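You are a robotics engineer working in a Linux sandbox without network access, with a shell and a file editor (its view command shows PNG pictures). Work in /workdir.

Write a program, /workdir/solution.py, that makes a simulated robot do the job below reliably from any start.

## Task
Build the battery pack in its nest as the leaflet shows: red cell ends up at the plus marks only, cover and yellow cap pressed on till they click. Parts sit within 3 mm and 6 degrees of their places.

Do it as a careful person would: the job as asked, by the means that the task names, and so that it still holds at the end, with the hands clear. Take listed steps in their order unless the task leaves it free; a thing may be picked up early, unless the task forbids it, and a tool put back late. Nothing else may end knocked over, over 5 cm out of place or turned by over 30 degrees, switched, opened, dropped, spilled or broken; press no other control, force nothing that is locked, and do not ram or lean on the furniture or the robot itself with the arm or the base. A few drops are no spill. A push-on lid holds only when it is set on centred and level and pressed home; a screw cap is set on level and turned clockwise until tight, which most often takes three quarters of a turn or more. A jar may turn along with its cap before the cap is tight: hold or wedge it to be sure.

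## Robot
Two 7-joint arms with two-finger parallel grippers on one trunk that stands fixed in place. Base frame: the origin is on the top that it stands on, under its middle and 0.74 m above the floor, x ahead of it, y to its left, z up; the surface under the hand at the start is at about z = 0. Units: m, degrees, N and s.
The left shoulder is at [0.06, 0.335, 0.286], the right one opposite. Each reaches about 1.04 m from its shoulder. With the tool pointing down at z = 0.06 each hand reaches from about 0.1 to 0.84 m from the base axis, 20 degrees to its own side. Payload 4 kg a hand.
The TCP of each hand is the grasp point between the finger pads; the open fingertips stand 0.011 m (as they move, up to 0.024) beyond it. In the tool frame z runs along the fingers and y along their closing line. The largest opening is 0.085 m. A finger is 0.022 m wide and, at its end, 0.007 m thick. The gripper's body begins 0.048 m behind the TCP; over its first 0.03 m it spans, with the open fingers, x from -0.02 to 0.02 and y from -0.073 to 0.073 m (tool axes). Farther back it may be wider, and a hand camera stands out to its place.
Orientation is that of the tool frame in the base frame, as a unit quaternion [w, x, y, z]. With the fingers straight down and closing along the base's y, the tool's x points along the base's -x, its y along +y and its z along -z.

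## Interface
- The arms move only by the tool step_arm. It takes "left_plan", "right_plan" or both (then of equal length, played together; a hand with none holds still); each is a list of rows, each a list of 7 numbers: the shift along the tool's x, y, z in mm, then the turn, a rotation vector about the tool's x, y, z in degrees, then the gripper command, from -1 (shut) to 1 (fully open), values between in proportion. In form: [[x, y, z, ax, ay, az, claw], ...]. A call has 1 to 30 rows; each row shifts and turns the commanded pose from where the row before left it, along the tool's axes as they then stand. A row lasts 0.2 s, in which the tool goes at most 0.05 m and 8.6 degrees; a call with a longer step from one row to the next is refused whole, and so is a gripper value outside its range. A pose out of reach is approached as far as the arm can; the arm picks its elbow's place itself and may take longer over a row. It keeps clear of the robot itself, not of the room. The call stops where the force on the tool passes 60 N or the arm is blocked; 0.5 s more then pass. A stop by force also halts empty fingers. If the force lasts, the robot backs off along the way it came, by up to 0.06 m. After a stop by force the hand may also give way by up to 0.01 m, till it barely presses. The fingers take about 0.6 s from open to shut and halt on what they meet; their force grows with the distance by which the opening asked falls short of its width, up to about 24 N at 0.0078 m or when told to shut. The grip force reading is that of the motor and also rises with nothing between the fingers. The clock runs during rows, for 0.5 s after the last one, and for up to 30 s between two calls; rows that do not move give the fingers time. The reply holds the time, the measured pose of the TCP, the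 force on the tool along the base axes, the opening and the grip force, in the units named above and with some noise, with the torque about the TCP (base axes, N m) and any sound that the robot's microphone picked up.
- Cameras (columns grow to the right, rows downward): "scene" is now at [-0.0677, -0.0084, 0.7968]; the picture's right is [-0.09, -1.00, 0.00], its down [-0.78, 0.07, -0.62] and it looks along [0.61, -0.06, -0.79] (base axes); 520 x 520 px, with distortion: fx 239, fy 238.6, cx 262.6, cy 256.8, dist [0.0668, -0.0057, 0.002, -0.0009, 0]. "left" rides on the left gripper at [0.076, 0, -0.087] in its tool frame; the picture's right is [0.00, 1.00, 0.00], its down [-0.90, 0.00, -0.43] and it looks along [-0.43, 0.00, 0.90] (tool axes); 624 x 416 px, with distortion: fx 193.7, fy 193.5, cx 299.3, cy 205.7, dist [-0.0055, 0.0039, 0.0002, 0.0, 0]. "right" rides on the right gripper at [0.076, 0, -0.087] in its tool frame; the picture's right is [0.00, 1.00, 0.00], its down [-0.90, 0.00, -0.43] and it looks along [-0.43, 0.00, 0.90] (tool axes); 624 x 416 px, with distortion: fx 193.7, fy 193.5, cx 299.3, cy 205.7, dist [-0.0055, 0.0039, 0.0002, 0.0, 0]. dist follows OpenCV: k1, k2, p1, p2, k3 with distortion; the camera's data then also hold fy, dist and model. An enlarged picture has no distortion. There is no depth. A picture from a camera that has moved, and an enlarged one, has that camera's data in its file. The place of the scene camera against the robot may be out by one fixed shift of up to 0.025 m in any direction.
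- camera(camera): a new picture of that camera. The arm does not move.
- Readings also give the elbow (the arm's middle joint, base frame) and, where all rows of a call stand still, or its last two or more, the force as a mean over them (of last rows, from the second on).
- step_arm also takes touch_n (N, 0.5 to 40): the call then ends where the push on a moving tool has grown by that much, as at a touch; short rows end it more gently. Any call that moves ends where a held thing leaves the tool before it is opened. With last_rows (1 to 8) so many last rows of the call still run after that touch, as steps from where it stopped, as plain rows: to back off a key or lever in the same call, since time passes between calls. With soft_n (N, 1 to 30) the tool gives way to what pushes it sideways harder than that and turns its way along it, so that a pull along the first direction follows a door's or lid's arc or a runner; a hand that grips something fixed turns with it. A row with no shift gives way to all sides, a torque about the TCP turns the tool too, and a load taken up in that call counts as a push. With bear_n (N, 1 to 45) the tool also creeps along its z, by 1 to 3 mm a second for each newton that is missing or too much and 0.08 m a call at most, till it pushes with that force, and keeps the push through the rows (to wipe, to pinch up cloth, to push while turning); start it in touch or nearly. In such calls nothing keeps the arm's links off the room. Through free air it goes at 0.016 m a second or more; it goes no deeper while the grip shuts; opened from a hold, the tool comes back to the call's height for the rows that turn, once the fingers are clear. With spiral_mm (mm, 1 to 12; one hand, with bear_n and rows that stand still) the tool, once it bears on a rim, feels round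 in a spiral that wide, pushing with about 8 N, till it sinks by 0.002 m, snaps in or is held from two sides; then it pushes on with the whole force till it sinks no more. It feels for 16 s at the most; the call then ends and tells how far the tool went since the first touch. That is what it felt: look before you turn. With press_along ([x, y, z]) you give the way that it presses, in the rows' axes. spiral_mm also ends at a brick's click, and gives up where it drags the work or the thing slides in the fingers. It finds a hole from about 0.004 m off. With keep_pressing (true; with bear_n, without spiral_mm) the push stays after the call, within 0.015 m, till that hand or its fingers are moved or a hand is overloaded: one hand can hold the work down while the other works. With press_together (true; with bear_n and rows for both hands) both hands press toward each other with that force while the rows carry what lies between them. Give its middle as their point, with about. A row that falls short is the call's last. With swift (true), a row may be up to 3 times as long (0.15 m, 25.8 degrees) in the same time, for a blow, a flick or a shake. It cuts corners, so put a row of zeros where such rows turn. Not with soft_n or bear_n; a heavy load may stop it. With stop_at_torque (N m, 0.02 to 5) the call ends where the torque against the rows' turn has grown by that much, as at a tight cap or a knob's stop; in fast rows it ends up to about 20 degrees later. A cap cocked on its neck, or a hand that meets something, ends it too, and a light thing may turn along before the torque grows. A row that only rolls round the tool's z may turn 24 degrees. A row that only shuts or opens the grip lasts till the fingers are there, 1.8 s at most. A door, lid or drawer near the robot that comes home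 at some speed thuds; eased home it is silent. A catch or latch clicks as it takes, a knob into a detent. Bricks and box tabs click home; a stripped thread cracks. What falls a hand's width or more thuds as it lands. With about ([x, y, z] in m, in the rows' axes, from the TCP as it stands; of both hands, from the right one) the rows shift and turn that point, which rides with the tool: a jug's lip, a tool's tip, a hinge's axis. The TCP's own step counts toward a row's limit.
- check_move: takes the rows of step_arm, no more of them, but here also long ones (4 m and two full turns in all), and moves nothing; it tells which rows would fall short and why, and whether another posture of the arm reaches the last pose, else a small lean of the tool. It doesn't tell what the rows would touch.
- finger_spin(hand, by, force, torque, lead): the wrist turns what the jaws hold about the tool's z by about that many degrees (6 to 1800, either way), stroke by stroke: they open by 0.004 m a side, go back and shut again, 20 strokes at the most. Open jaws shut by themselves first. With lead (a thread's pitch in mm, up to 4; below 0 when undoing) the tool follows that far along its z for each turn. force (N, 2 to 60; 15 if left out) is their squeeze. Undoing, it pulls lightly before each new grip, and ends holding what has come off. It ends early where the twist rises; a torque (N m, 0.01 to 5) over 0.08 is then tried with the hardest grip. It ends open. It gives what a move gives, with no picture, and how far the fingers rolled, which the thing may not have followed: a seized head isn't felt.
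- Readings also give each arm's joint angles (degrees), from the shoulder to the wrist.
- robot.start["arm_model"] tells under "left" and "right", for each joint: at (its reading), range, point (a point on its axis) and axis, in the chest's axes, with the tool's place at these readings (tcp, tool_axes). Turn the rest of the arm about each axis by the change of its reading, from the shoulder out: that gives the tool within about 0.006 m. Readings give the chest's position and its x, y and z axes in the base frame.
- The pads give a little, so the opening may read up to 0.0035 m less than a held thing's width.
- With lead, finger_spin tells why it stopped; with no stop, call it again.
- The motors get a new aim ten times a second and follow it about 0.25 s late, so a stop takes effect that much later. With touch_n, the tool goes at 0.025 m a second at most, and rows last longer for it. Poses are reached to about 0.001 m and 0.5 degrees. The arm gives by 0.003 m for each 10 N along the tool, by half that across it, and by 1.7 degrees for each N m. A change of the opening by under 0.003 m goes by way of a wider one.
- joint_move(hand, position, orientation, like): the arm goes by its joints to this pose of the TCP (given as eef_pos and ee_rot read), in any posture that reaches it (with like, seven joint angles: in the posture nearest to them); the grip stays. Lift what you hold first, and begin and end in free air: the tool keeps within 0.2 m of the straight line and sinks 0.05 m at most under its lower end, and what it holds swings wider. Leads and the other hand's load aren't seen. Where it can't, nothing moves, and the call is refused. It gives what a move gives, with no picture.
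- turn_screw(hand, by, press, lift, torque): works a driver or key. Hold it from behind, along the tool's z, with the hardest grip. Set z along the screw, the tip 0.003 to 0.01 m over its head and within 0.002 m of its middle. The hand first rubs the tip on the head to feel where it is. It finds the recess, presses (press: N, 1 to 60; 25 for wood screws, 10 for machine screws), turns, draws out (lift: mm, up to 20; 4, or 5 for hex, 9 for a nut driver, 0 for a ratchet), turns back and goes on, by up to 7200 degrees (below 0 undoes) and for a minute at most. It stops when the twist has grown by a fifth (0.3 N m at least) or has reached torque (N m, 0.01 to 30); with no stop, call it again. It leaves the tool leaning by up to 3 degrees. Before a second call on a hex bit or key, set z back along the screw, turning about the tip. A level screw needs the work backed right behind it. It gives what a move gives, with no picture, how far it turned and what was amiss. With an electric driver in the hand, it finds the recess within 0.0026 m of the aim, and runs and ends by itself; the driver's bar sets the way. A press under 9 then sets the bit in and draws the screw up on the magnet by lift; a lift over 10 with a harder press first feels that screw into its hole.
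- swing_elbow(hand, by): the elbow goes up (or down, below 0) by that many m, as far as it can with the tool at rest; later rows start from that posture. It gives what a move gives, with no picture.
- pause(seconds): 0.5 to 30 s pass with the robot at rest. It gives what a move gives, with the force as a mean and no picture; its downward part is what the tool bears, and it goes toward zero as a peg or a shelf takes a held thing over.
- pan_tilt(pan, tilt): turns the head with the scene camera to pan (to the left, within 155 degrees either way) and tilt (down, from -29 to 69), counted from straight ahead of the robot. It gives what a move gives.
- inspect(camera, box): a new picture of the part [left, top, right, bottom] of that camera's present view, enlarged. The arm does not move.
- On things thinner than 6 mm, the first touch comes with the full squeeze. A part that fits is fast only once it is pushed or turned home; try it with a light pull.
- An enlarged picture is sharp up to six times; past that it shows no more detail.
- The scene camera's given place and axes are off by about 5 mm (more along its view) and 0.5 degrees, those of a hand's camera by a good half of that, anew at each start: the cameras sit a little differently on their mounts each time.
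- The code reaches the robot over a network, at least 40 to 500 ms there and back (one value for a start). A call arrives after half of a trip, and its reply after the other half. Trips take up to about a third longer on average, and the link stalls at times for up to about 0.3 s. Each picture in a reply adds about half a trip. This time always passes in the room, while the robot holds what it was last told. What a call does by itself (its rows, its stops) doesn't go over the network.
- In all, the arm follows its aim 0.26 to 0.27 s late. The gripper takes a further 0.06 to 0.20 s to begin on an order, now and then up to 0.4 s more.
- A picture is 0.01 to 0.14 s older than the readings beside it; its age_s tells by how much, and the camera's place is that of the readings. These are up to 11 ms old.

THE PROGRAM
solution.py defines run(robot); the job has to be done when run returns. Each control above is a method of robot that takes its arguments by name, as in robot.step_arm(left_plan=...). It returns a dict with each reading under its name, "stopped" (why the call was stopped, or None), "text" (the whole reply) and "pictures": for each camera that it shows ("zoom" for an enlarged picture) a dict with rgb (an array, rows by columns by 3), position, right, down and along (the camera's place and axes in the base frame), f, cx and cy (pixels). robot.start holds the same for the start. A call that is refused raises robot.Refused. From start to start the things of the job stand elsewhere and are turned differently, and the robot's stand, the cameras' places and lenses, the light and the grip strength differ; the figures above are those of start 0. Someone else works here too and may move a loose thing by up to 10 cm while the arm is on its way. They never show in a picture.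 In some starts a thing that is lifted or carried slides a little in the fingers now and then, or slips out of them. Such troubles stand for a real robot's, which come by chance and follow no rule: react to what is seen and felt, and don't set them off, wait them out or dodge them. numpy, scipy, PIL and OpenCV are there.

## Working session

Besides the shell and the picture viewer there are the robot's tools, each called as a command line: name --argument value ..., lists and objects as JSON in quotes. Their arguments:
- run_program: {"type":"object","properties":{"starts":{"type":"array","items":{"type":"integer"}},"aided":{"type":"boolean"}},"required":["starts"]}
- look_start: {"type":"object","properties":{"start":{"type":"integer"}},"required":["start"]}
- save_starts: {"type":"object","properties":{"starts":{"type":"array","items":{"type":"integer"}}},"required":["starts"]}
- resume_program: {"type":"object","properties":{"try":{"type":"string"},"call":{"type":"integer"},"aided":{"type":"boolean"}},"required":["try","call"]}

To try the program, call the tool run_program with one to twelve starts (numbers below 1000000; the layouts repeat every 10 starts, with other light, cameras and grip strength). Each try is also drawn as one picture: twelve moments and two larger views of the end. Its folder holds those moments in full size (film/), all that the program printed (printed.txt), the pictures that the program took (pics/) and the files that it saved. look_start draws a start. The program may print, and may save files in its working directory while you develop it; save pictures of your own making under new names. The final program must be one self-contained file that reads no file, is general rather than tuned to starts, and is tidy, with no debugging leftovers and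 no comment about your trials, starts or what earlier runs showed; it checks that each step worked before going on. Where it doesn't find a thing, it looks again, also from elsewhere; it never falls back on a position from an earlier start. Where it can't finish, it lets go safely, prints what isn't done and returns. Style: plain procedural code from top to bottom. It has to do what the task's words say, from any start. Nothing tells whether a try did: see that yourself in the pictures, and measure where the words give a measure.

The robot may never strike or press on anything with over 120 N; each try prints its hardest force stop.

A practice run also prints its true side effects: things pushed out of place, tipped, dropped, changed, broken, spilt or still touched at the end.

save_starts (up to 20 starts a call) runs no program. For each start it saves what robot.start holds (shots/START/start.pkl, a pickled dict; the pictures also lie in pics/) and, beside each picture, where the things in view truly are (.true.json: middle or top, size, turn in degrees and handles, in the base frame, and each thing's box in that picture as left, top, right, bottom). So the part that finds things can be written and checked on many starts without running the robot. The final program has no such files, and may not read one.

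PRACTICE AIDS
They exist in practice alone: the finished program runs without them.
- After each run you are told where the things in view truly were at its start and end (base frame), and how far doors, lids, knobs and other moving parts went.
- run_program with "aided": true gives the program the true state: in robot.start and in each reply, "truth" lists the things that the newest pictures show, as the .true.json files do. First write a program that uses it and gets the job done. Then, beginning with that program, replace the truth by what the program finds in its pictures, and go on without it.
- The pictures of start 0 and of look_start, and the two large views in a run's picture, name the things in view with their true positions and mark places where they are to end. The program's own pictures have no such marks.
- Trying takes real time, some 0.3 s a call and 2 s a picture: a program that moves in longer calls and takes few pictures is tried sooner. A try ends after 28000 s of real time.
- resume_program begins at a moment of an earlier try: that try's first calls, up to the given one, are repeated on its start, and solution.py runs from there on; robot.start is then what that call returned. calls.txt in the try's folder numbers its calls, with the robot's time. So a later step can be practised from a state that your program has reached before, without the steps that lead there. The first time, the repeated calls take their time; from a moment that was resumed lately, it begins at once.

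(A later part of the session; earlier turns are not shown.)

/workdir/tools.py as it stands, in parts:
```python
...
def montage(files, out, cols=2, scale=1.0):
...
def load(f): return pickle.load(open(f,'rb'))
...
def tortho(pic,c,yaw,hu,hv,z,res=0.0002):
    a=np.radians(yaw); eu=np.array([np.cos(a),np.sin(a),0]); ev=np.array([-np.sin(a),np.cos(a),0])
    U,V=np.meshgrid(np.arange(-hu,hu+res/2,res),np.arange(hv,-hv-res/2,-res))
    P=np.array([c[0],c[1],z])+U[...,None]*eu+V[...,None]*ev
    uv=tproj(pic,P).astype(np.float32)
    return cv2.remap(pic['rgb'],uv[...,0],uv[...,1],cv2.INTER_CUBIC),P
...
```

run_program --starts '[0,1,2,3,4,5,6,7,8,9]'

```text
start 0: the program ran to its end; ended at 17 s after 4 calls; force stops 0; side effects: none; picture: runs/010_start0/film.png
truly, at the start (base frame, m): pack shell middle [0.387, -0.227, 0.012], turned 84.0 degrees; pack cell middle [0.462, -0.216, 0.039], turned 90.0 degrees; pack cell middle [0.462, -0.3, 0.039], turned 90.0 degrees; pack cell middle [0.462, -0.258, 0.039], turned 90.0 degrees; pack cell middle [0.462, -0.342, 0.039], turned 90.0 degrees; pack cell middle [0.462, -0.384, 0.039], turned 90.0 degrees; pack cell middle [0.508, -0.258, 0.039], turned 90.0 degrees; pack cell middle [0.508, -0.216, 0.039], turned 90.0 degrees; pack cell middle [0.508, -0.3, 0.039], turned 90.0 degrees; pack cell middle [0.508, -0.342, 0.039], turned 90.0 degrees; pack cell middle [0.508, -0.384, 0.039], turned 90.0 degrees; cell frame middle [0.355, -0.433, 0.008], turned 55.0 degrees; narrow bus plate middle [0.524, 0.086, 0.012], turned 86.0 degrees; wide bus plate middle [0.528, 0.138, 0.012], turned 86.0 degrees; wide bus plate middle [0.532, 0.198, 0.012], turned 86.0 degrees; protection board middle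 [0.4, 0.163, 0.011], turned 76.0 degrees
truly, at the end (base frame, m): pack shell middle [0.387, -0.227, 0.012], turned 84.0 degrees; pack cell middle [0.462, -0.216, 0.039], turned 90.0 degrees; pack cell middle [0.462, -0.3, 0.039], turned 90.0 degrees; pack cell middle [0.462, -0.258, 0.039], turned 90.0 degrees; pack cell middle [0.462, -0.342, 0.039], turned 90.0 degrees; pack cell middle [0.462, -0.384, 0.039], turned 90.0 degrees; pack cell middle [0.508, -0.258, 0.039], turned 90.0 degrees; pack cell middle [0.508, -0.216, 0.039], turned 90.0 degrees; pack cell middle [0.508, -0.3, 0.039], turned 90.0 degrees; pack cell middle [0.508, -0.342, 0.039], turned 90.0 degrees; pack cell middle [0.508, -0.384, 0.039], turned 90.0 degrees; cell frame middle [0.355, -0.433, 0.008], turned 55.0 degrees; narrow bus plate middle [0.524, 0.086, 0.012], turned 86.0 degrees; wide bus plate middle [0.528, 0.138, 0.012], turned 86.0 degrees; wide bus plate middle [0.532, 0.198, 0.012], turned 86.0 degrees; protection board middle [0.4, 0.163, 0.011], turned 76.0 degrees
[6.1, 9.1, -9.1, 92.5, 1.4, 78.8, -15.2] 8.6
[7.3, 8.8, -7.9, 92.8, 1.4, 78.4, -15.4] 16.3

start 1: the program ran to its end; ended at 18 s after 4 calls; force stops 0; side effects: none; picture: runs/010_start1/film.png
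truly, at the start (base frame, m): pack shell middle [0.389, -0.217, 0.012], turned 107.0 degrees; pack cell middle [0.462, -0.216, 0.039], turned 90.0 degrees; pack cell middle [0.462, -0.3, 0.039], turned 90.0 degrees; pack cell middle [0.462, -0.258, 0.039], turned 90.0 degrees; pack cell middle [0.462, -0.342, 0.039], turned 90.0 degrees; pack cell middle [0.462, -0.384, 0.039], turned 90.0 degrees; pack cell middle [0.508, -0.258, 0.039], turned 90.0 degrees; pack cell middle [0.508, -0.216, 0.039], turned 90.0 degrees; pack cell middle [0.508, -0.3, 0.039], turned 90.0 degrees; pack cell middle [0.508, -0.342, 0.039], turned 90.0 degrees; pack cell middle [0.508, -0.384, 0.039], turned 90.0 degrees; cell frame middle [0.285, -0.274, 0.008], turned 93.0 degrees; narrow bus plate middle [0.562, 0.079, 0.012], turned 91.0 degrees; wide bus plate middle [0.561, 0.131, 0.012], turned 91.0 degrees; wide bus plate middle [0.56, 0.192, 0.012], turned 91.0 degrees; protection board middle [0.404, 0.148, 0.011], turned 65.0 degrees
truly, at the end (base frame, m): pack shell middle [0.389, -0.217, 0.012], turned 107.0 degrees; pack cell middle [0.462, -0.216, 0.039], turned 90.0 degrees; pack cell middle [0.462, -0.3, 0.039], turned 90.0 degrees; pack cell middle [0.462, -0.258, 0.039], turned 90.0 degrees; pack cell middle [0.462, -0.342, 0.039], turned 90.0 degrees; pack cell middle [0.462, -0.384, 0.039], turned 90.0 degrees; pack cell middle [0.508, -0.258, 0.039], turned 90.0 degrees; pack cell middle [0.508, -0.216, 0.039], turned 90.0 degrees; pack cell middle [0.508, -0.3, 0.039], turned 90.0 degrees; pack cell middle [0.508, -0.342, 0.039], turned 90.0 degrees; pack cell middle [0.508, -0.384, 0.039], turned 90.0 degrees; cell frame middle [0.285, -0.274, 0.008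], turned 93.0 degrees; narrow bus plate middle [0.562, 0.079, 0.012], turned 91.0 degrees; wide bus plate middle [0.561, 0.131, 0.012], turned 91.0 degrees; wide bus plate middle [0.56, 0.192, 0.012], turned 91.0 degrees; protection board middle [0.404, 0.148, 0.011], turned 65.0 degrees
[6.5, 9.0, -8.9, 92.6, 1.6, 78.5, -15.5] 8.7
[4.4, 9.0, -11.4, 92.6, 2.0, 78.5, -16.2] 16.9

start 2: the program ran to its end; ended at 18 s after 4 calls; force stops 0; side effects: none; picture: runs/010_start2/film.png
truly, at the start (base frame, m): pack shell middle [0.382, -0.235, 0.012], turned 107.0 degrees; pack cell middle [0.462, -0.216, 0.039], turned 90.0 degrees; pack cell middle [0.462, -0.3, 0.039], turned 90.0 degrees; pack cell middle [0.462, -0.258, 0.039], turned 90.0 degrees; pack cell middle [0.462, -0.342, 0.039], turned 90.0 degrees; pack cell middle [0.462, -0.384, 0.039], turned 90.0 degrees; pack cell middle [0.508, -0.258, 0.039], turned 90.0 degrees; pack cell middle [0.508, -0.216, 0.039], turned 90.0 degrees; pack cell middle [0.508, -0.3, 0.039], turned 90.0 degrees; pack cell middle [0.508, -0.342, 0.039], turned 90.0 degrees; pack cell middle [0.508, -0.384, 0.039], turned 90.0 degrees; cell frame middle [0.336, -0.385, 0.008], turned 101.0 degrees; narrow bus plate middle [0.472, 0.159, 0.012], turned 72.0 degrees; wide bus plate middle [0.489, 0.208, 0.012], turned 72.0 degrees; wide bus plate middle [0.508, 0.266, 0.012], turned 72.0 degrees; protection board middle [0.362, 0.177, 0.011], turned 90.0 degrees
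truly, at the end (base frame, m): pack shell middle [0.382, -0.235, 0.012], turned 107.0 degrees; pack cell middle [0.462, -0.216, 0.039], turned 90.0 degrees; pack cell middle [0.462, -0.3, 0.039], turned 90.0 degrees; pack cell middle [0.462, -0.258, 0.039], turned 90.0 degrees; pack cell middle [0.462, -0.342, 0.039], turned 90.0 degrees; pack cell middle [0.462, -0.384, 0.039], turned 90.0 degrees; pack cell middle [0.508, -0.258, 0.039], turned 90.0 degrees; pack cell middle [0.508, -0.216, 0.039], turned 90.0 degrees; pack cell middle [0.508, -0.3, 0.039], turned 90.0 degrees; pack cell middle [0.508, -0.342, 0.039], turned 90.0 degrees; pack cell middle [0.508, -0.384, 0.039], turned 90.0 degrees; cell frame middle [0.336, -0.385, 0.008], turned 101.0 degrees; narrow bus plate middle [0.472, 0.159, 0.012], turned 72.0 degrees; wide bus plate middle [0.489, 0.208, 0.012], turned 72.0 degrees; wide bus plate middle [0.508, 0.266, 0.012], turned 72.0 degrees; protection board middle [0.362, 0.177, 0.011], turned 90.0 degrees
[8.0, 8.9, -6.8, 92.5, 1.0, 78.7, -14.9] 8.5
[2.6, 9.1, -13.5, 92.4, 2.3, 78.6, -16.4] 17.1

start 3: the program ran to its end; ended at 18 s after 4 calls; force stops 0; side effects: none; picture: runs/010_start3/film.png
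truly, at the start (base frame, m): pack shell middle [0.35, -0.228, 0.012], turned 101.0 degrees; pack cell middle [0.462, -0.216, 0.039], turned 90.0 degrees; pack cell middle [0.462, -0.3, 0.039], turned 90.0 degrees; pack cell middle [0.462, -0.258, 0.039], turned 90.0 degrees; pack cell middle [0.462, -0.342, 0.039], turned 90.0 degrees; pack cell middle [0.462, -0.384, 0.039], turned 90.0 degrees; pack cell middle [0.508, -0.258, 0.039], turned 90.0 degrees; pack cell middle [0.508, -0.216, 0.039], turned 90.0 degrees; pack cell middle [0.508, -0.3, 0.039], turned 90.0 degrees; pack cell middle [0.508, -0.342, 0.039], turned 90.0 degrees; pack cell middle [0.508, -0.384, 0.039], turned 90.0 degrees; cell frame middle [0.327, -0.415, 0.008], turned 122.0 degrees; narrow bus plate middle [0.56, 0.082, 0.012], turned 98.0 degrees; wide bus plate middle [0.552, 0.133, 0.012], turned 98.0 degrees; wide bus plate middle [0.543, 0.193, 0.012], turned 98.0 degrees; protection board middle [0.37, 0.169, 0.011], turned 79.0 degrees
truly, at the end (base frame, m): pack shell middle [0.35, -0.228, 0.012], turned 101.0 degrees; pack cell middle [0.462, -0.216, 0.039], turned 90.0 degrees; pack cell middle [0.462, -0.3, 0.039], turned 90.0 degrees; pack cell middle [0.462, -0.258, 0.039], turned 90.0 degrees; pack cell middle [0.462, -0.342, 0.039], turned 90.0 degrees; pack cell middle [0.462, -0.384, 0.039], turned 90.0 degrees; pack cell middle [0.508, -0.258, 0.039], turned 90.0 degrees; pack cell middle [0.508, -0.216, 0.039], turned 90.0 degrees; pack cell middle [0.508, -0.3, 0.039], turned 90.0 degrees; pack cell middle [0.508, -0.342, 0.039], turned 90.0 degrees; pack cell middle [0.508, -0.384, 0.039], turned 90.0 degrees; cell frame middle [0.327, -0.415, 0.008],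 turned 122.0 degrees; narrow bus plate middle [0.56, 0.082, 0.012], turned 98.0 degrees; wide bus plate middle [0.552, 0.133, 0.012], turned 98.0 degrees; wide bus plate middle [0.543, 0.193, 0.012], turned 98.0 degrees; protection board middle [0.37, 0.169, 0.011], turned 79.0 degrees
[5.7, 9.2, -9.8, 92.4, 1.6, 78.7, -15.6] 8.6
[1.7, 9.3, -14.6, 92.4, 2.5, 78.7, -16.5] 17.0

start 4: the program ran to its end; ended at 17 s after 4 calls; force stops 0; side effects: none; picture: runs/010_start4/film.png
truly, at the start (base frame, m): pack shell middle [0.386, -0.237, 0.012], turned 83.0 degrees; pack cell middle [0.462, -0.216, 0.039], turned 90.0 degrees; pack cell middle [0.462, -0.3, 0.039], turned 90.0 degrees; pack cell middle [0.462, -0.258, 0.039], turned 90.0 degrees; pack cell middle [0.462, -0.342, 0.039], turned 90.0 degrees; pack cell middle [0.462, -0.384, 0.039], turned 90.0 degrees; pack cell middle [0.508, -0.258, 0.039], turned 90.0 degrees; pack cell middle [0.508, -0.216, 0.039], turned 90.0 degrees; pack cell middle [0.508, -0.3, 0.039], turned 90.0 degrees; pack cell middle [0.508, -0.342, 0.039], turned 90.0 degrees; pack cell middle [0.508, -0.384, 0.039], turned 90.0 degrees; cell frame middle [0.252, -0.367, 0.008], turned 93.0 degrees; narrow bus plate middle [0.55, 0.006, 0.012], turned 91.0 degrees; wide bus plate middle [0.549, 0.058, 0.012], turned 91.0 degrees; wide bus plate middle [0.549, 0.119, 0.012], turned 91.0 degrees; protection board middle [0.408, 0.138, 0.011], turned 86.0 degrees
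truly, at the end (base frame, m): pack shell middle [0.386, -0.237, 0.012], turned 83.0 degrees; pack cell middle [0.462, -0.216, 0.039], turned 90.0 degrees; pack cell middle [0.462, -0.3, 0.039], turned 90.0 degrees; pack cell middle [0.462, -0.258, 0.039], turned 90.0 degrees; pack cell middle [0.462, -0.342, 0.039], turned 90.0 degrees; pack cell middle [0.462, -0.384, 0.039], turned 90.0 degrees; pack cell middle [0.508, -0.258, 0.039], turned 90.0 degrees; pack cell middle [0.508, -0.216, 0.039], turned 90.0 degrees; pack cell middle [0.508, -0.3, 0.039], turned 90.0 degrees; pack cell middle [0.508, -0.342, 0.039], turned 90.0 degrees; pack cell middle [0.508, -0.384, 0.039], turned 90.0 degrees; cell frame middle [0.252, -0.367, 0.008], turned 93.0 degrees; narrow bus plate middle [0.55, 0.006, 0.012], turned 91.0 degrees; wide bus plate middle [0.549, 0.058, 0.012], turned 91.0 degrees; wide bus plate middle [0.549, 0.119, 0.012], turned 91.0 degrees; protection board middle [0.408, 0.138, 0.011], turned 86.0 degrees
[7.2, 9.0, -8.0, 92.4, 1.3, 78.8, -15.4] 8.7
[5.4, 9.0, -9.9, 92.5, 1.5, 78.7, -15.5] 15.9

start 5: the program ran to its end; ended at 18 s after 4 calls; force stops 0; side effects: none; picture: runs/010_start5/film.png
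truly, at the start (base frame, m): pack shell middle [0.375, -0.123, 0.012], turned 98.0 degrees; pack cell middle [0.462, -0.116, 0.039], turned 90.0 degrees; pack cell middle [0.462, -0.2, 0.039], turned 90.0 degrees; pack cell middle [0.462, -0.158, 0.039], turned 90.0 degrees; pack cell middle [0.462, -0.242, 0.039], turned 90.0 degrees; pack cell middle [0.462, -0.284, 0.039], turned 90.0 degrees; pack cell middle [0.508, -0.158, 0.039], turned 90.0 degrees; pack cell middle [0.508, -0.116, 0.039], turned 90.0 degrees; pack cell middle [0.508, -0.2, 0.039], turned 90.0 degrees; pack cell middle [0.508, -0.242, 0.039], turned 90.0 degrees; pack cell middle [0.508, -0.284, 0.039], turned 90.0 degrees; cell frame middle [0.326, -0.311, 0.008], turned 77.0 degrees; narrow bus plate middle [0.558, 0.243, 0.012], turned 97.0 degrees; wide bus plate middle [0.552, 0.294, 0.012], turned 97.0 degrees; wide bus plate middle [0.544, 0.355, 0.012], turned 97.0 degrees; protection board middle [0.367, 0.227, 0.011], turned 77.0 degrees
truly, at the end (base frame, m): pack shell middle [0.375, -0.123, 0.012], turned 98.0 degrees; pack cell middle [0.462, -0.116, 0.039], turned 90.0 degrees; pack cell middle [0.462, -0.2, 0.039], turned 90.0 degrees; pack cell middle [0.462, -0.158, 0.039], turned 90.0 degrees; pack cell middle [0.462, -0.242, 0.039], turned 90.0 degrees; pack cell middle [0.462, -0.284, 0.039], turned 90.0 degrees; pack cell middle [0.508, -0.158, 0.039], turned 90.0 degrees; pack cell middle [0.508, -0.116, 0.039], turned 90.0 degrees; pack cell middle [0.508, -0.2, 0.039], turned 90.0 degrees; pack cell middle [0.508, -0.242, 0.039], turned 90.0 degrees; pack cell middle [0.508, -0.284, 0.039], turned 90.0 degrees; cell frame middle [0.326, -0.311, 0.008],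 turned 77.0 degrees; narrow bus plate middle [0.558, 0.243, 0.012], turned 97.0 degrees; wide bus plate middle [0.552, 0.294, 0.012], turned 97.0 degrees; wide bus plate middle [0.544, 0.355, 0.012], turned 97.0 degrees; protection board middle [0.367, 0.227, 0.011], turned 77.0 degrees
[8.3, 9.0, -6.6, 92.4, 1.1, 78.8, -15.1] 9.2
[6.8, 8.9, -8.3, 92.6, 1.3, 78.6, -15.1] 17.8

start 6: the program ran to its end; ended at 19 s after 4 calls; force stops 0; side effects: none; picture: runs/010_start6/film.png
truly, at the start (base frame, m): pack shell middle [0.38, -0.096, 0.012], turned 90.0 degrees; pack cell middle [0.462, -0.116, 0.039], turned 90.0 degrees; pack cell middle [0.462, -0.2, 0.039], turned 90.0 degrees; pack cell middle [0.462, -0.158, 0.039], turned 90.0 degrees; pack cell middle [0.462, -0.242, 0.039], turned 90.0 degrees; pack cell middle [0.462, -0.284, 0.039], turned 90.0 degrees; pack cell middle [0.508, -0.158, 0.039], turned 90.0 degrees; pack cell middle [0.508, -0.116, 0.039], turned 90.0 degrees; pack cell middle [0.508, -0.2, 0.039], turned 90.0 degrees; pack cell middle [0.508, -0.242, 0.039], turned 90.0 degrees; pack cell middle [0.508, -0.284, 0.039], turned 90.0 degrees; cell frame middle [0.367, -0.31, 0.008], turned 90.0 degrees; narrow bus plate middle [0.483, 0.256, 0.012], turned 78.0 degrees; wide bus plate middle [0.494, 0.307, 0.012], turned 78.0 degrees; wide bus plate middle [0.506, 0.367, 0.012], turned 78.0 degrees; protection board middle [0.365, 0.255, 0.011], turned 93.0 degrees
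truly, at the end (base frame, m): pack shell middle [0.38, -0.096, 0.012], turned 90.0 degrees; pack cell middle [0.462, -0.116, 0.039], turned 90.0 degrees; pack cell middle [0.462, -0.2, 0.039], turned 90.0 degrees; pack cell middle [0.462, -0.158, 0.039], turned 90.0 degrees; pack cell middle [0.462, -0.242, 0.039], turned 90.0 degrees; pack cell middle [0.462, -0.284, 0.039], turned 90.0 degrees; pack cell middle [0.508, -0.158, 0.039], turned 90.0 degrees; pack cell middle [0.508, -0.116, 0.039], turned 90.0 degrees; pack cell middle [0.508, -0.2, 0.039], turned 90.0 degrees; pack cell middle [0.508, -0.242, 0.039], turned 90.0 degrees; pack cell middle [0.508, -0.284, 0.039], turned 90.0 degrees; cell frame middle [0.367, -0.31, 0.008], turned 90.0 degrees; narrow bus plate middle [0.483, 0.256, 0.012], turned 78.0 degrees; wide bus plate middle [0.494, 0.307, 0.012], turned 78.0 degrees; wide bus plate middle [0.506, 0.367, 0.012], turned 78.0 degrees; protection board middle [0.365, 0.255, 0.011], turned 93.0 degrees
[6.3, 9.1, -9.1, 92.6, 1.7, 78.6, -15.7] 8.4
[3.3, 9.0, -12.5, 92.5, 2.0, 78.6, -16.1] 17.5

start 7: the program ran to its end; ended at 20 s after 4 calls; force stops 0; side effects: none; picture: runs/010_start7/film.png
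truly, at the start (base frame, m): pack shell middle [0.348, -0.064, 0.012], turned 114.0 degrees; pack cell middle [0.462, -0.116, 0.039], turned 90.0 degrees; pack cell middle [0.462, -0.2, 0.039], turned 90.0 degrees; pack cell middle [0.462, -0.158, 0.039], turned 90.0 degrees; pack cell middle [0.462, -0.242, 0.039], turned 90.0 degrees; pack cell middle [0.462, -0.284, 0.039], turned 90.0 degrees; pack cell middle [0.508, -0.158, 0.039], turned 90.0 degrees; pack cell middle [0.508, -0.116, 0.039], turned 90.0 degrees; pack cell middle [0.508, -0.2, 0.039], turned 90.0 degrees; pack cell middle [0.508, -0.242, 0.039], turned 90.0 degrees; pack cell middle [0.508, -0.284, 0.039], turned 90.0 degrees; cell frame middle [0.289, -0.313, 0.008], turned 79.0 degrees; narrow bus plate middle [0.461, 0.245, 0.012], turned 87.0 degrees; wide bus plate middle [0.463, 0.297, 0.012], turned 87.0 degrees; wide bus plate middle [0.466, 0.358, 0.012], turned 87.0 degrees; protection board middle [0.328, 0.158, 0.011], turned 97.0 degrees
truly, at the end (base frame, m): pack shell middle [0.348, -0.064, 0.012], turned 114.0 degrees; pack cell middle [0.462, -0.116, 0.039], turned 90.0 degrees; pack cell middle [0.462, -0.2, 0.039], turned 90.0 degrees; pack cell middle [0.462, -0.158, 0.039], turned 90.0 degrees; pack cell middle [0.462, -0.242, 0.039], turned 90.0 degrees; pack cell middle [0.462, -0.284, 0.039], turned 90.0 degrees; pack cell middle [0.508, -0.158, 0.039], turned 90.0 degrees; pack cell middle [0.508, -0.116, 0.039], turned 90.0 degrees; pack cell middle [0.508, -0.2, 0.039], turned 90.0 degrees; pack cell middle [0.508, -0.242, 0.039], turned 90.0 degrees; pack cell middle [0.508, -0.284, 0.039], turned 90.0 degrees; cell frame middle [0.289, -0.313, 0.008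], turned 79.0 degrees; narrow bus plate middle [0.461, 0.245, 0.012], turned 87.0 degrees; wide bus plate middle [0.463, 0.297, 0.012], turned 87.0 degrees; wide bus plate middle [0.466, 0.358, 0.012], turned 87.0 degrees; protection board middle [0.328, 0.158, 0.011], turned 97.0 degrees
[6.7, 8.8, -8.3, 92.9, 1.2, 78.3, -15.2] 9.2
[5.6, 9.2, -9.8, 92.4, 1.6, 78.8, -15.7] 18.2

start 8: the program ran to its end; ended at 17 s after 4 calls; force stops 0; side effects: none; picture: runs/010_start8/film.png
truly, at the start (base frame, m): pack shell middle [0.384, -0.244, 0.012], turned 74.0 degrees; pack cell middle [0.462, -0.216, 0.039], turned 90.0 degrees; pack cell middle [0.462, -0.3, 0.039], turned 90.0 degrees; pack cell middle [0.462, -0.258, 0.039], turned 90.0 degrees; pack cell middle [0.462, -0.342, 0.039], turned 90.0 degrees; pack cell middle [0.462, -0.384, 0.039], turned 90.0 degrees; pack cell middle [0.508, -0.258, 0.039], turned 90.0 degrees; pack cell middle [0.508, -0.216, 0.039], turned 90.0 degrees; pack cell middle [0.508, -0.3, 0.039], turned 90.0 degrees; pack cell middle [0.508, -0.342, 0.039], turned 90.0 degrees; pack cell middle [0.508, -0.384, 0.039], turned 90.0 degrees; cell frame middle [0.275, -0.351, 0.008], turned 72.0 degrees; narrow bus plate middle [0.562, 0.07, 0.012], turned 113.0 degrees; wide bus plate middle [0.542, 0.118, 0.012], turned 113.0 degrees; wide bus plate middle [0.518, 0.174, 0.012], turned 113.0 degrees; protection board middle [0.365, 0.099, 0.011], turned 83.0 degrees
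truly, at the end (base frame, m): pack shell middle [0.384, -0.244, 0.012], turned 74.0 degrees; pack cell middle [0.462, -0.216, 0.039], turned 90.0 degrees; pack cell middle [0.462, -0.3, 0.039], turned 90.0 degrees; pack cell middle [0.462, -0.258, 0.039], turned 90.0 degrees; pack cell middle [0.462, -0.342, 0.039], turned 90.0 degrees; pack cell middle [0.462, -0.384, 0.039], turned 90.0 degrees; pack cell middle [0.508, -0.258, 0.039], turned 90.0 degrees; pack cell middle [0.508, -0.216, 0.039], turned 90.0 degrees; pack cell middle [0.508, -0.3, 0.039], turned 90.0 degrees; pack cell middle [0.508, -0.342, 0.039], turned 90.0 degrees; pack cell middle [0.508, -0.384, 0.039], turned 90.0 degrees; cell frame middle [0.275, -0.351, 0.008], turned 72.0 degrees; narrow bus plate middle [0.562, 0.07, 0.012], turned 113.0 degrees; wide bus plate middle [0.542, 0.118, 0.012], turned 113.0 degrees; wide bus plate middle [0.518, 0.174, 0.012], turned 113.0 degrees; protection board middle [0.365, 0.099, 0.011], turned 83.0 degrees
[7.9, 8.8, -7.3, 92.8, 1.4, 78.4, -15.3] 8.4
[8.1, 8.9, -7.0, 92.7, 1.3, 78.5, -15.3] 16.7

start 9: the program ran to its end; ended at 16 s after 4 calls; force stops 0; side effects: none; picture: runs/010_start9/film.png
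truly, at the start (base frame, m): pack shell middle [0.328, -0.332, 0.012], turned 105.0 degrees; pack cell middle [0.462, -0.316, 0.039], turned 90.0 degrees; pack cell middle [0.462, -0.4, 0.039], turned 90.0 degrees; pack cell middle [0.462, -0.358, 0.039], turned 90.0 degrees; pack cell middle [0.462, -0.442, 0.039], turned 90.0 degrees; pack cell middle [0.462, -0.484, 0.039], turned 90.0 degrees; pack cell middle [0.508, -0.358, 0.039], turned 90.0 degrees; pack cell middle [0.508, -0.316, 0.039], turned 90.0 degrees; pack cell middle [0.508, -0.4, 0.039], turned 90.0 degrees; pack cell middle [0.508, -0.442, 0.039], turned 90.0 degrees; pack cell middle [0.508, -0.484, 0.039], turned 90.0 degrees; cell frame middle [0.336, -0.5, 0.008], turned 59.0 degrees; narrow bus plate middle [0.504, -0.004, 0.012], turned 85.0 degrees; wide bus plate middle [0.508, 0.048, 0.012], turned 85.0 degrees; wide bus plate middle [0.513, 0.109, 0.012], turned 85.0 degrees; protection board middle [0.374, 0.059, 0.011], turned 76.0 degrees
truly, at the end (base frame, m): pack shell middle [0.328, -0.332, 0.012], turned 105.0 degrees; pack cell middle [0.462, -0.316, 0.039], turned 90.0 degrees; pack cell middle [0.462, -0.4, 0.039], turned 90.0 degrees; pack cell middle [0.462, -0.358, 0.039], turned 90.0 degrees; pack cell middle [0.462, -0.442, 0.039], turned 90.0 degrees; pack cell middle [0.462, -0.484, 0.039], turned 90.0 degrees; pack cell middle [0.508, -0.358, 0.039], turned 90.0 degrees; pack cell middle [0.508, -0.316, 0.039], turned 90.0 degrees; pack cell middle [0.508, -0.4, 0.039], turned 90.0 degrees; pack cell middle [0.508, -0.442, 0.039], turned 90.0 degrees; pack cell middle [0.508, -0.484, 0.039], turned 90.0 degrees; cell frame middle [0.336, -0.5, 0.008],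 turned 59.0 degrees; narrow bus plate middle [0.504, -0.004, 0.012], turned 85.0 degrees; wide bus plate middle [0.508, 0.048, 0.012], turned 85.0 degrees; wide bus plate middle [0.513, 0.109, 0.012], turned 85.0 degrees; protection board middle [0.374, 0.059, 0.011], turned 76.0 degrees
[8.1, 8.6, -6.8, 92.9, 1.1, 78.3, -14.8] 8.3
[5.1, 9.1, -10.4, 92.5, 1.7, 78.6, -15.6] 15.8
```

```bash
cd /workdir; python3 - <<'E'
from tools import *
ims=[]
for s in range(10):
    a=tortho(load(f'runs/010_start{s}/left.pkl'),(0.45,0.3),90,0.3,0.23,0.005,0.0013)[0]
    b=tortho(load(f'runs/010_start{s}/right.pkl'),(0.45,-0.3),90,0.3,0.23,0.005,0.0013)[0]
    ims.append(np.hstack([b,a]))
montage(ims,'tmp/m.png',2)
E
```

```text
(no output)
```

View /workdir/tmp/m.png

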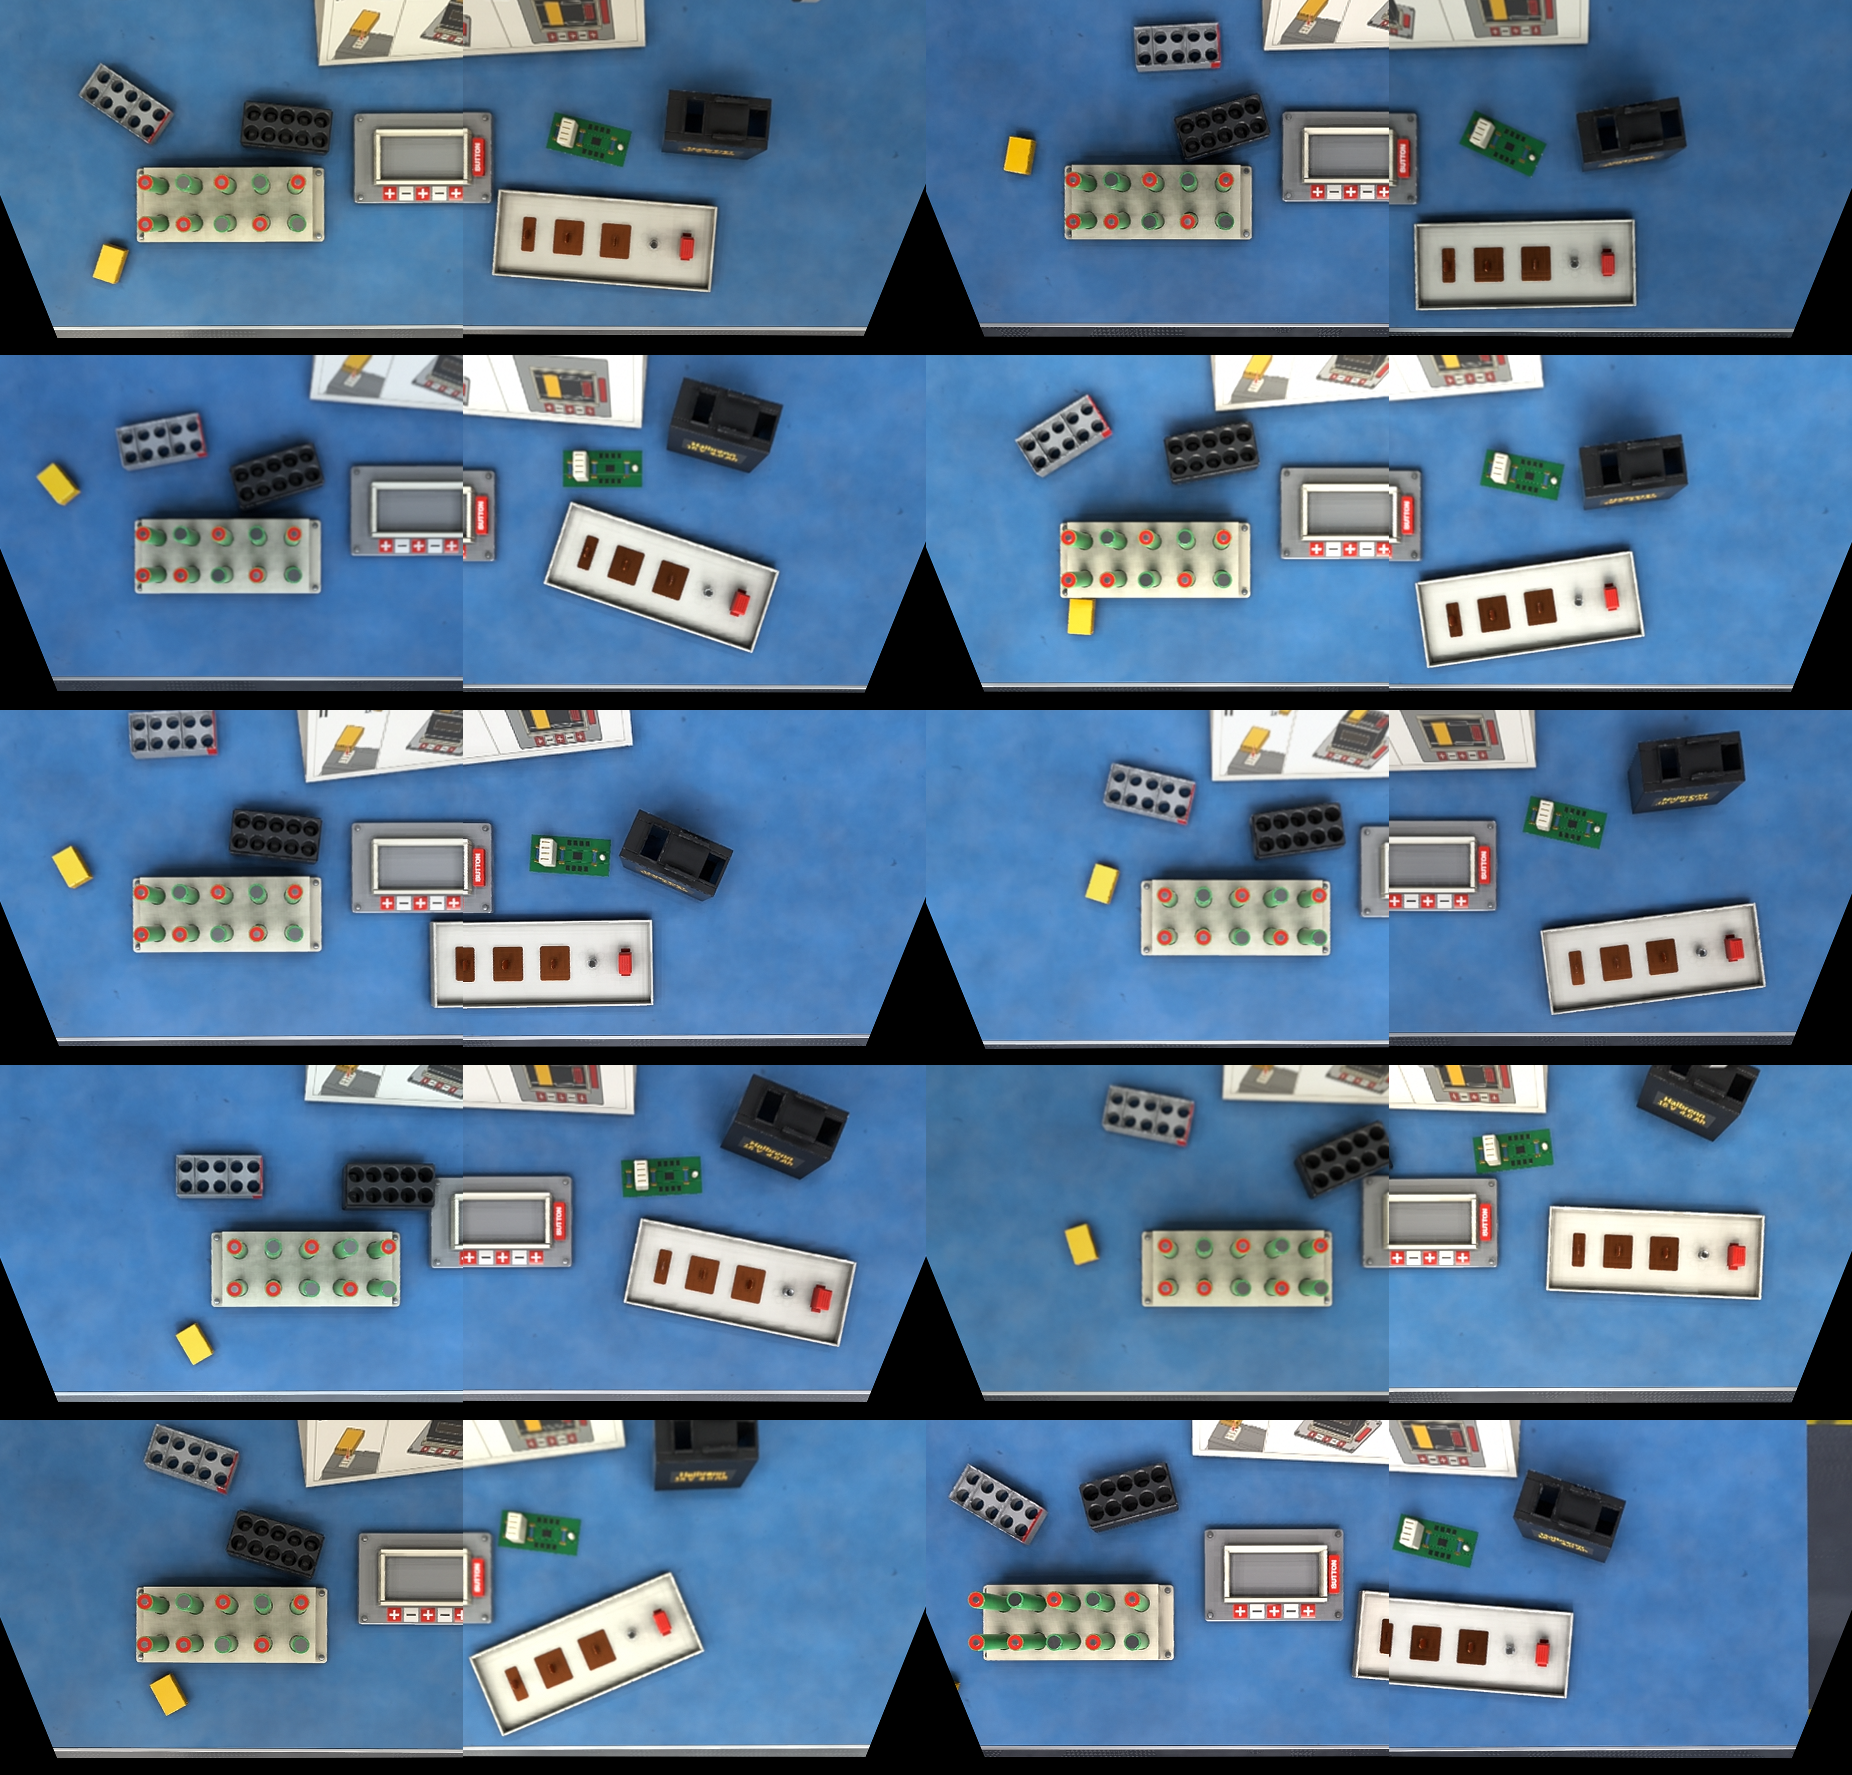

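```bash
cd /workdir; ls; cat base.py; cat tools.py
```

```text
ba.py
base.py
fd2.py
fitdims.py
pics
runs
shots
solution.py
start0
tmp
tools.py
import numpy as np, cv2, pickle
from scipy.spatial.transform import Rotation as Rot
from PIL import Image
DOWN = np.array([[-1.,0,0],[0,1,0],[0,0,-1]])
S = {}
def rz(d): return Rot.from_euler('z', d, degrees=True).as_matrix()
def ry(d): return Rot.from_euler('y', d, degrees=True).as_matrix()
def rx(d): return Rot.from_euler('x', d, degrees=True).as_matrix()
def pose(hand):
    r=S['r']; q=r[hand+'_ee_rot']
    return np.array(r[hand+'_eef_pos']), Rot.from_quat([q[1],q[2],q[3],q[0]]).as_matrix()
def rows_to(p0,R0,p1,R1,g,step=0.04,ang=8):
    rv=Rot.from_matrix(R0.T@R1).as_rotvec()
    n=int(max(1,np.ceil(np.linalg.norm(p1-p0)/step),np.ceil(np.degrees(np.linalg.norm(rv))/ang)))
    rows=[];R=R0
    for i in range(n):
        rows.append([*(R.T@(p1-p0)/n*1000),*np.degrees(rv/n),g])
        R=R@Rot.from_rotvec(rv/n).as_matrix()
    return [[float(v) for v in r] for r in rows]
def go(robot,hand,p,R,g,step=0.04,**kw):
    p0,R0=pose(hand)
    rows=rows_to(p0,R0,np.array(p,float),R,g,step)
    while rows:
        r=robot.step_arm(**{hand+'_plan':rows[:30]},**kw); rows=rows[30:]; S['r']=r
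        if r['stopped']: print('STOP',r['stopped']); break
    p2,R2=pose(hand)
    print(hand,'->',np.round(p,4),'err',np.round((p2-p)*1000,1),np.round(np.degrees(Rot.from_matrix(R2@R.T).as_rotvec()),2),'F',r[hand+'_wrist_force'],'w',r[hand+'_gripper_width'],r[hand+'_joint angles'],r['clock'])
    return r
def save(name,pic):
    Image.fromarray(pic['rgb']).save(name+'.png'); pickle.dump(pic,open(name+'.pkl','wb'))
def proj(pic,P):
    d=np.asarray(P,float)-pic['position']; z=d@pic['along']
    return np.stack([pic['cx']+pic['f']*(d@pic['right'])/z, pic['cy']+pic['f']*(d@pic['down'])/z],-1)
def campose(hand):
    p,R=pose(hand)
    return dict(position=p+R@[0.076,0,-0.087],right=R@[0,1,0],down=R@[-0.9026,0,-0.4305],along=R@[-0.4305,0,0.9026],f=193.7,cx=299.3,cy=205.7)
def zoom(robot,hand,P,half,name=None):
    c=campose(hand); u,v=proj(c,P); d=(np.array(P)-c['position'])@c['along']
    h=max(half*c['f']/d,34.7); w=1.5*h
    u=np.clip(u,w,624-w); v=np.clip(v,h,416-h)
    r=robot.inspect(camera=hand,box=[int(round(u-w)),int(round(v-h)),int(round(u+w)),int(round(v+h))])
    pic=r['pictures']['zoom']; pic['tcp']=pose(hand)
    if name: save(name,pic)
    return pic
def quat(R):
    q=Rot.from_matrix(R).as_quat(); return [float(q[3]),float(q[0]),float(q[1]),float(q[2])]
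def show(hand,tag=''):
    p,R=pose(hand); r=S['r']
    print(tag,np.round(p*1000,1),np.round(np.degrees(Rot.from_matrix(R@DOWN).as_euler('xyz')),2),r[hand+'_wrist_force'],r[hand+'_gripper_width'],r[hand+'_finger_force'],r['clock'])
CMD={}
def path(hand,p1,R1,fr,g):
    p0,R0=CMD[hand]; rv=Rot.from_matrix(R0.T@R1).as_rotvec(); rows=[]; R=R0; f0=0
    for f in fr:
        d=f-f0; f0=f
        rows.append([float(v) for v in [*(R.T@(p1-p0)*d*1000),*np.degrees(rv*d),g]]); R=R@Rot.from_rotvec(rv*d).as_matrix()
    CMD[hand]=(p1,R1)
    return rows
import numpy as np, cv2, json, pickle
from PIL import Image
def montage(files, out, cols=2, scale=1.0):
    ims=[np.array(Image.open(f).convert('RGB')) if isinstance(f,str) else f for f in files]
    if scale!=1: ims=[cv2.resize(i,None,fx=scale,fy=scale,interpolation=cv2.INTER_CUBIC if scale>1 else cv2.INTER_AREA) for i in ims]
    h=max(i.shape[0] for i in ims); w=max(i.shape[1] for i in ims)
    rows=(len(ims)+cols-1)//cols
    M=np.zeros((rows*h,cols*w,3),np.uint8)
    for k,i in enumerate(ims):
        if i.ndim==2: i=np.dstack([i]*3)
        M[k//cols*h:k//cols*h+i.shape[0],k%cols*w:k%cols*w+i.shape[1]]=i
    Image.fromarray(M).save(out)
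from scipy.spatial.transform import Rotation as Rot
from scipy import ndimage as ndi
from scipy.optimize import least_squares
import glob
np.set_printoptions(precision=3,suppress=True,linewidth=200)
def load(f): return pickle.load(open(f,'rb'))
def last(): return sorted(glob.glob('runs/*'))[-1]+'/'
def tproj(pic,P):
    d=np.asarray(P,float)-pic['position']; z=d@pic['along']
    return np.stack([pic['cx']+pic['f']*(d@pic['right'])/z, pic['cy']+pic['f']*(d@pic['down'])/z],-1)
def tortho(pic,c,yaw,hu,hv,z,res=0.0002):
    a=np.radians(yaw); eu=np.array([np.cos(a),np.sin(a),0]); ev=np.array([-np.sin(a),np.cos(a),0])
    U,V=np.meshgrid(np.arange(-hu,hu+res/2,res),np.arange(hv,-hv-res/2,-res))
    P=np.array([c[0],c[1],z])+U[...,None]*eu+V[...,None]*ev
    uv=tproj(pic,P).astype(np.float32)
    return cv2.remap(pic['rgb'],uv[...,0],uv[...,1],cv2.INTER_CUBIC),P
C0=Rot.from_euler('xyz',[-25.5,0,90],degrees=True).as_matrix()
CAL0={'left':([-3.855,0.977,0.978],[0.306,-0.073,-0.337],[0,0,0]),'right':([0.836,-1.436,-2.239],[0.029,-0.144,0.15],[1.984,0.37,0.313])}
def fix0(p,hand):
    t,r,o=CAL0[hand]; p=dict(p); C=np.stack([p['right'],p['down'],p['along']],1)
    p['position']=p['position']+C@C0.T@np.array(t)/1000-np.array(o)/1000
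    C=C@Rot.from_rotvec(np.radians(r)).as_matrix(); p['right'],p['down'],p['along']=C.T
    return p
def gridded(pic,c,yaw,hu,hv,z,res=0.00015,step=10,gamma=1,label=''):
    im=tortho(pic,c,yaw,hu,hv,z,res)[0]
    if gamma!=1: im=(255*(im/255.)**gamma).astype(np.uint8)
    im=np.ascontiguousarray(im); o=im.copy()
    for u in range(-int(hu*1000)//step*step,int(hu*1000)+1,step):
        x=int(round((u/1000+hu)/res)); cv2.line(o,(x,0),(x,im.shape[0]),(255,0,255),1); cv2.putText(im,str(u),(x+2,12),0,0.4,(255,255,0),1)
    for v in range(-int(hv*1000)//step*step,int(hv*1000)+1,step):
        y=int(round((hv-v/1000)/res)); cv2.line(o,(0,y),(im.shape[1],y),(255,0,255),1); cv2.putText(im,str(v),(2,y-2),0,0.4,(255,255,0),1)
    im=cv2.addWeighted(im,0.7,o,0.3,0); cv2.putText(im,label+' z=%.1f'%(z*1000),(30,im.shape[0]-5),0,0.5,(255,255,255),1)
    return im
```

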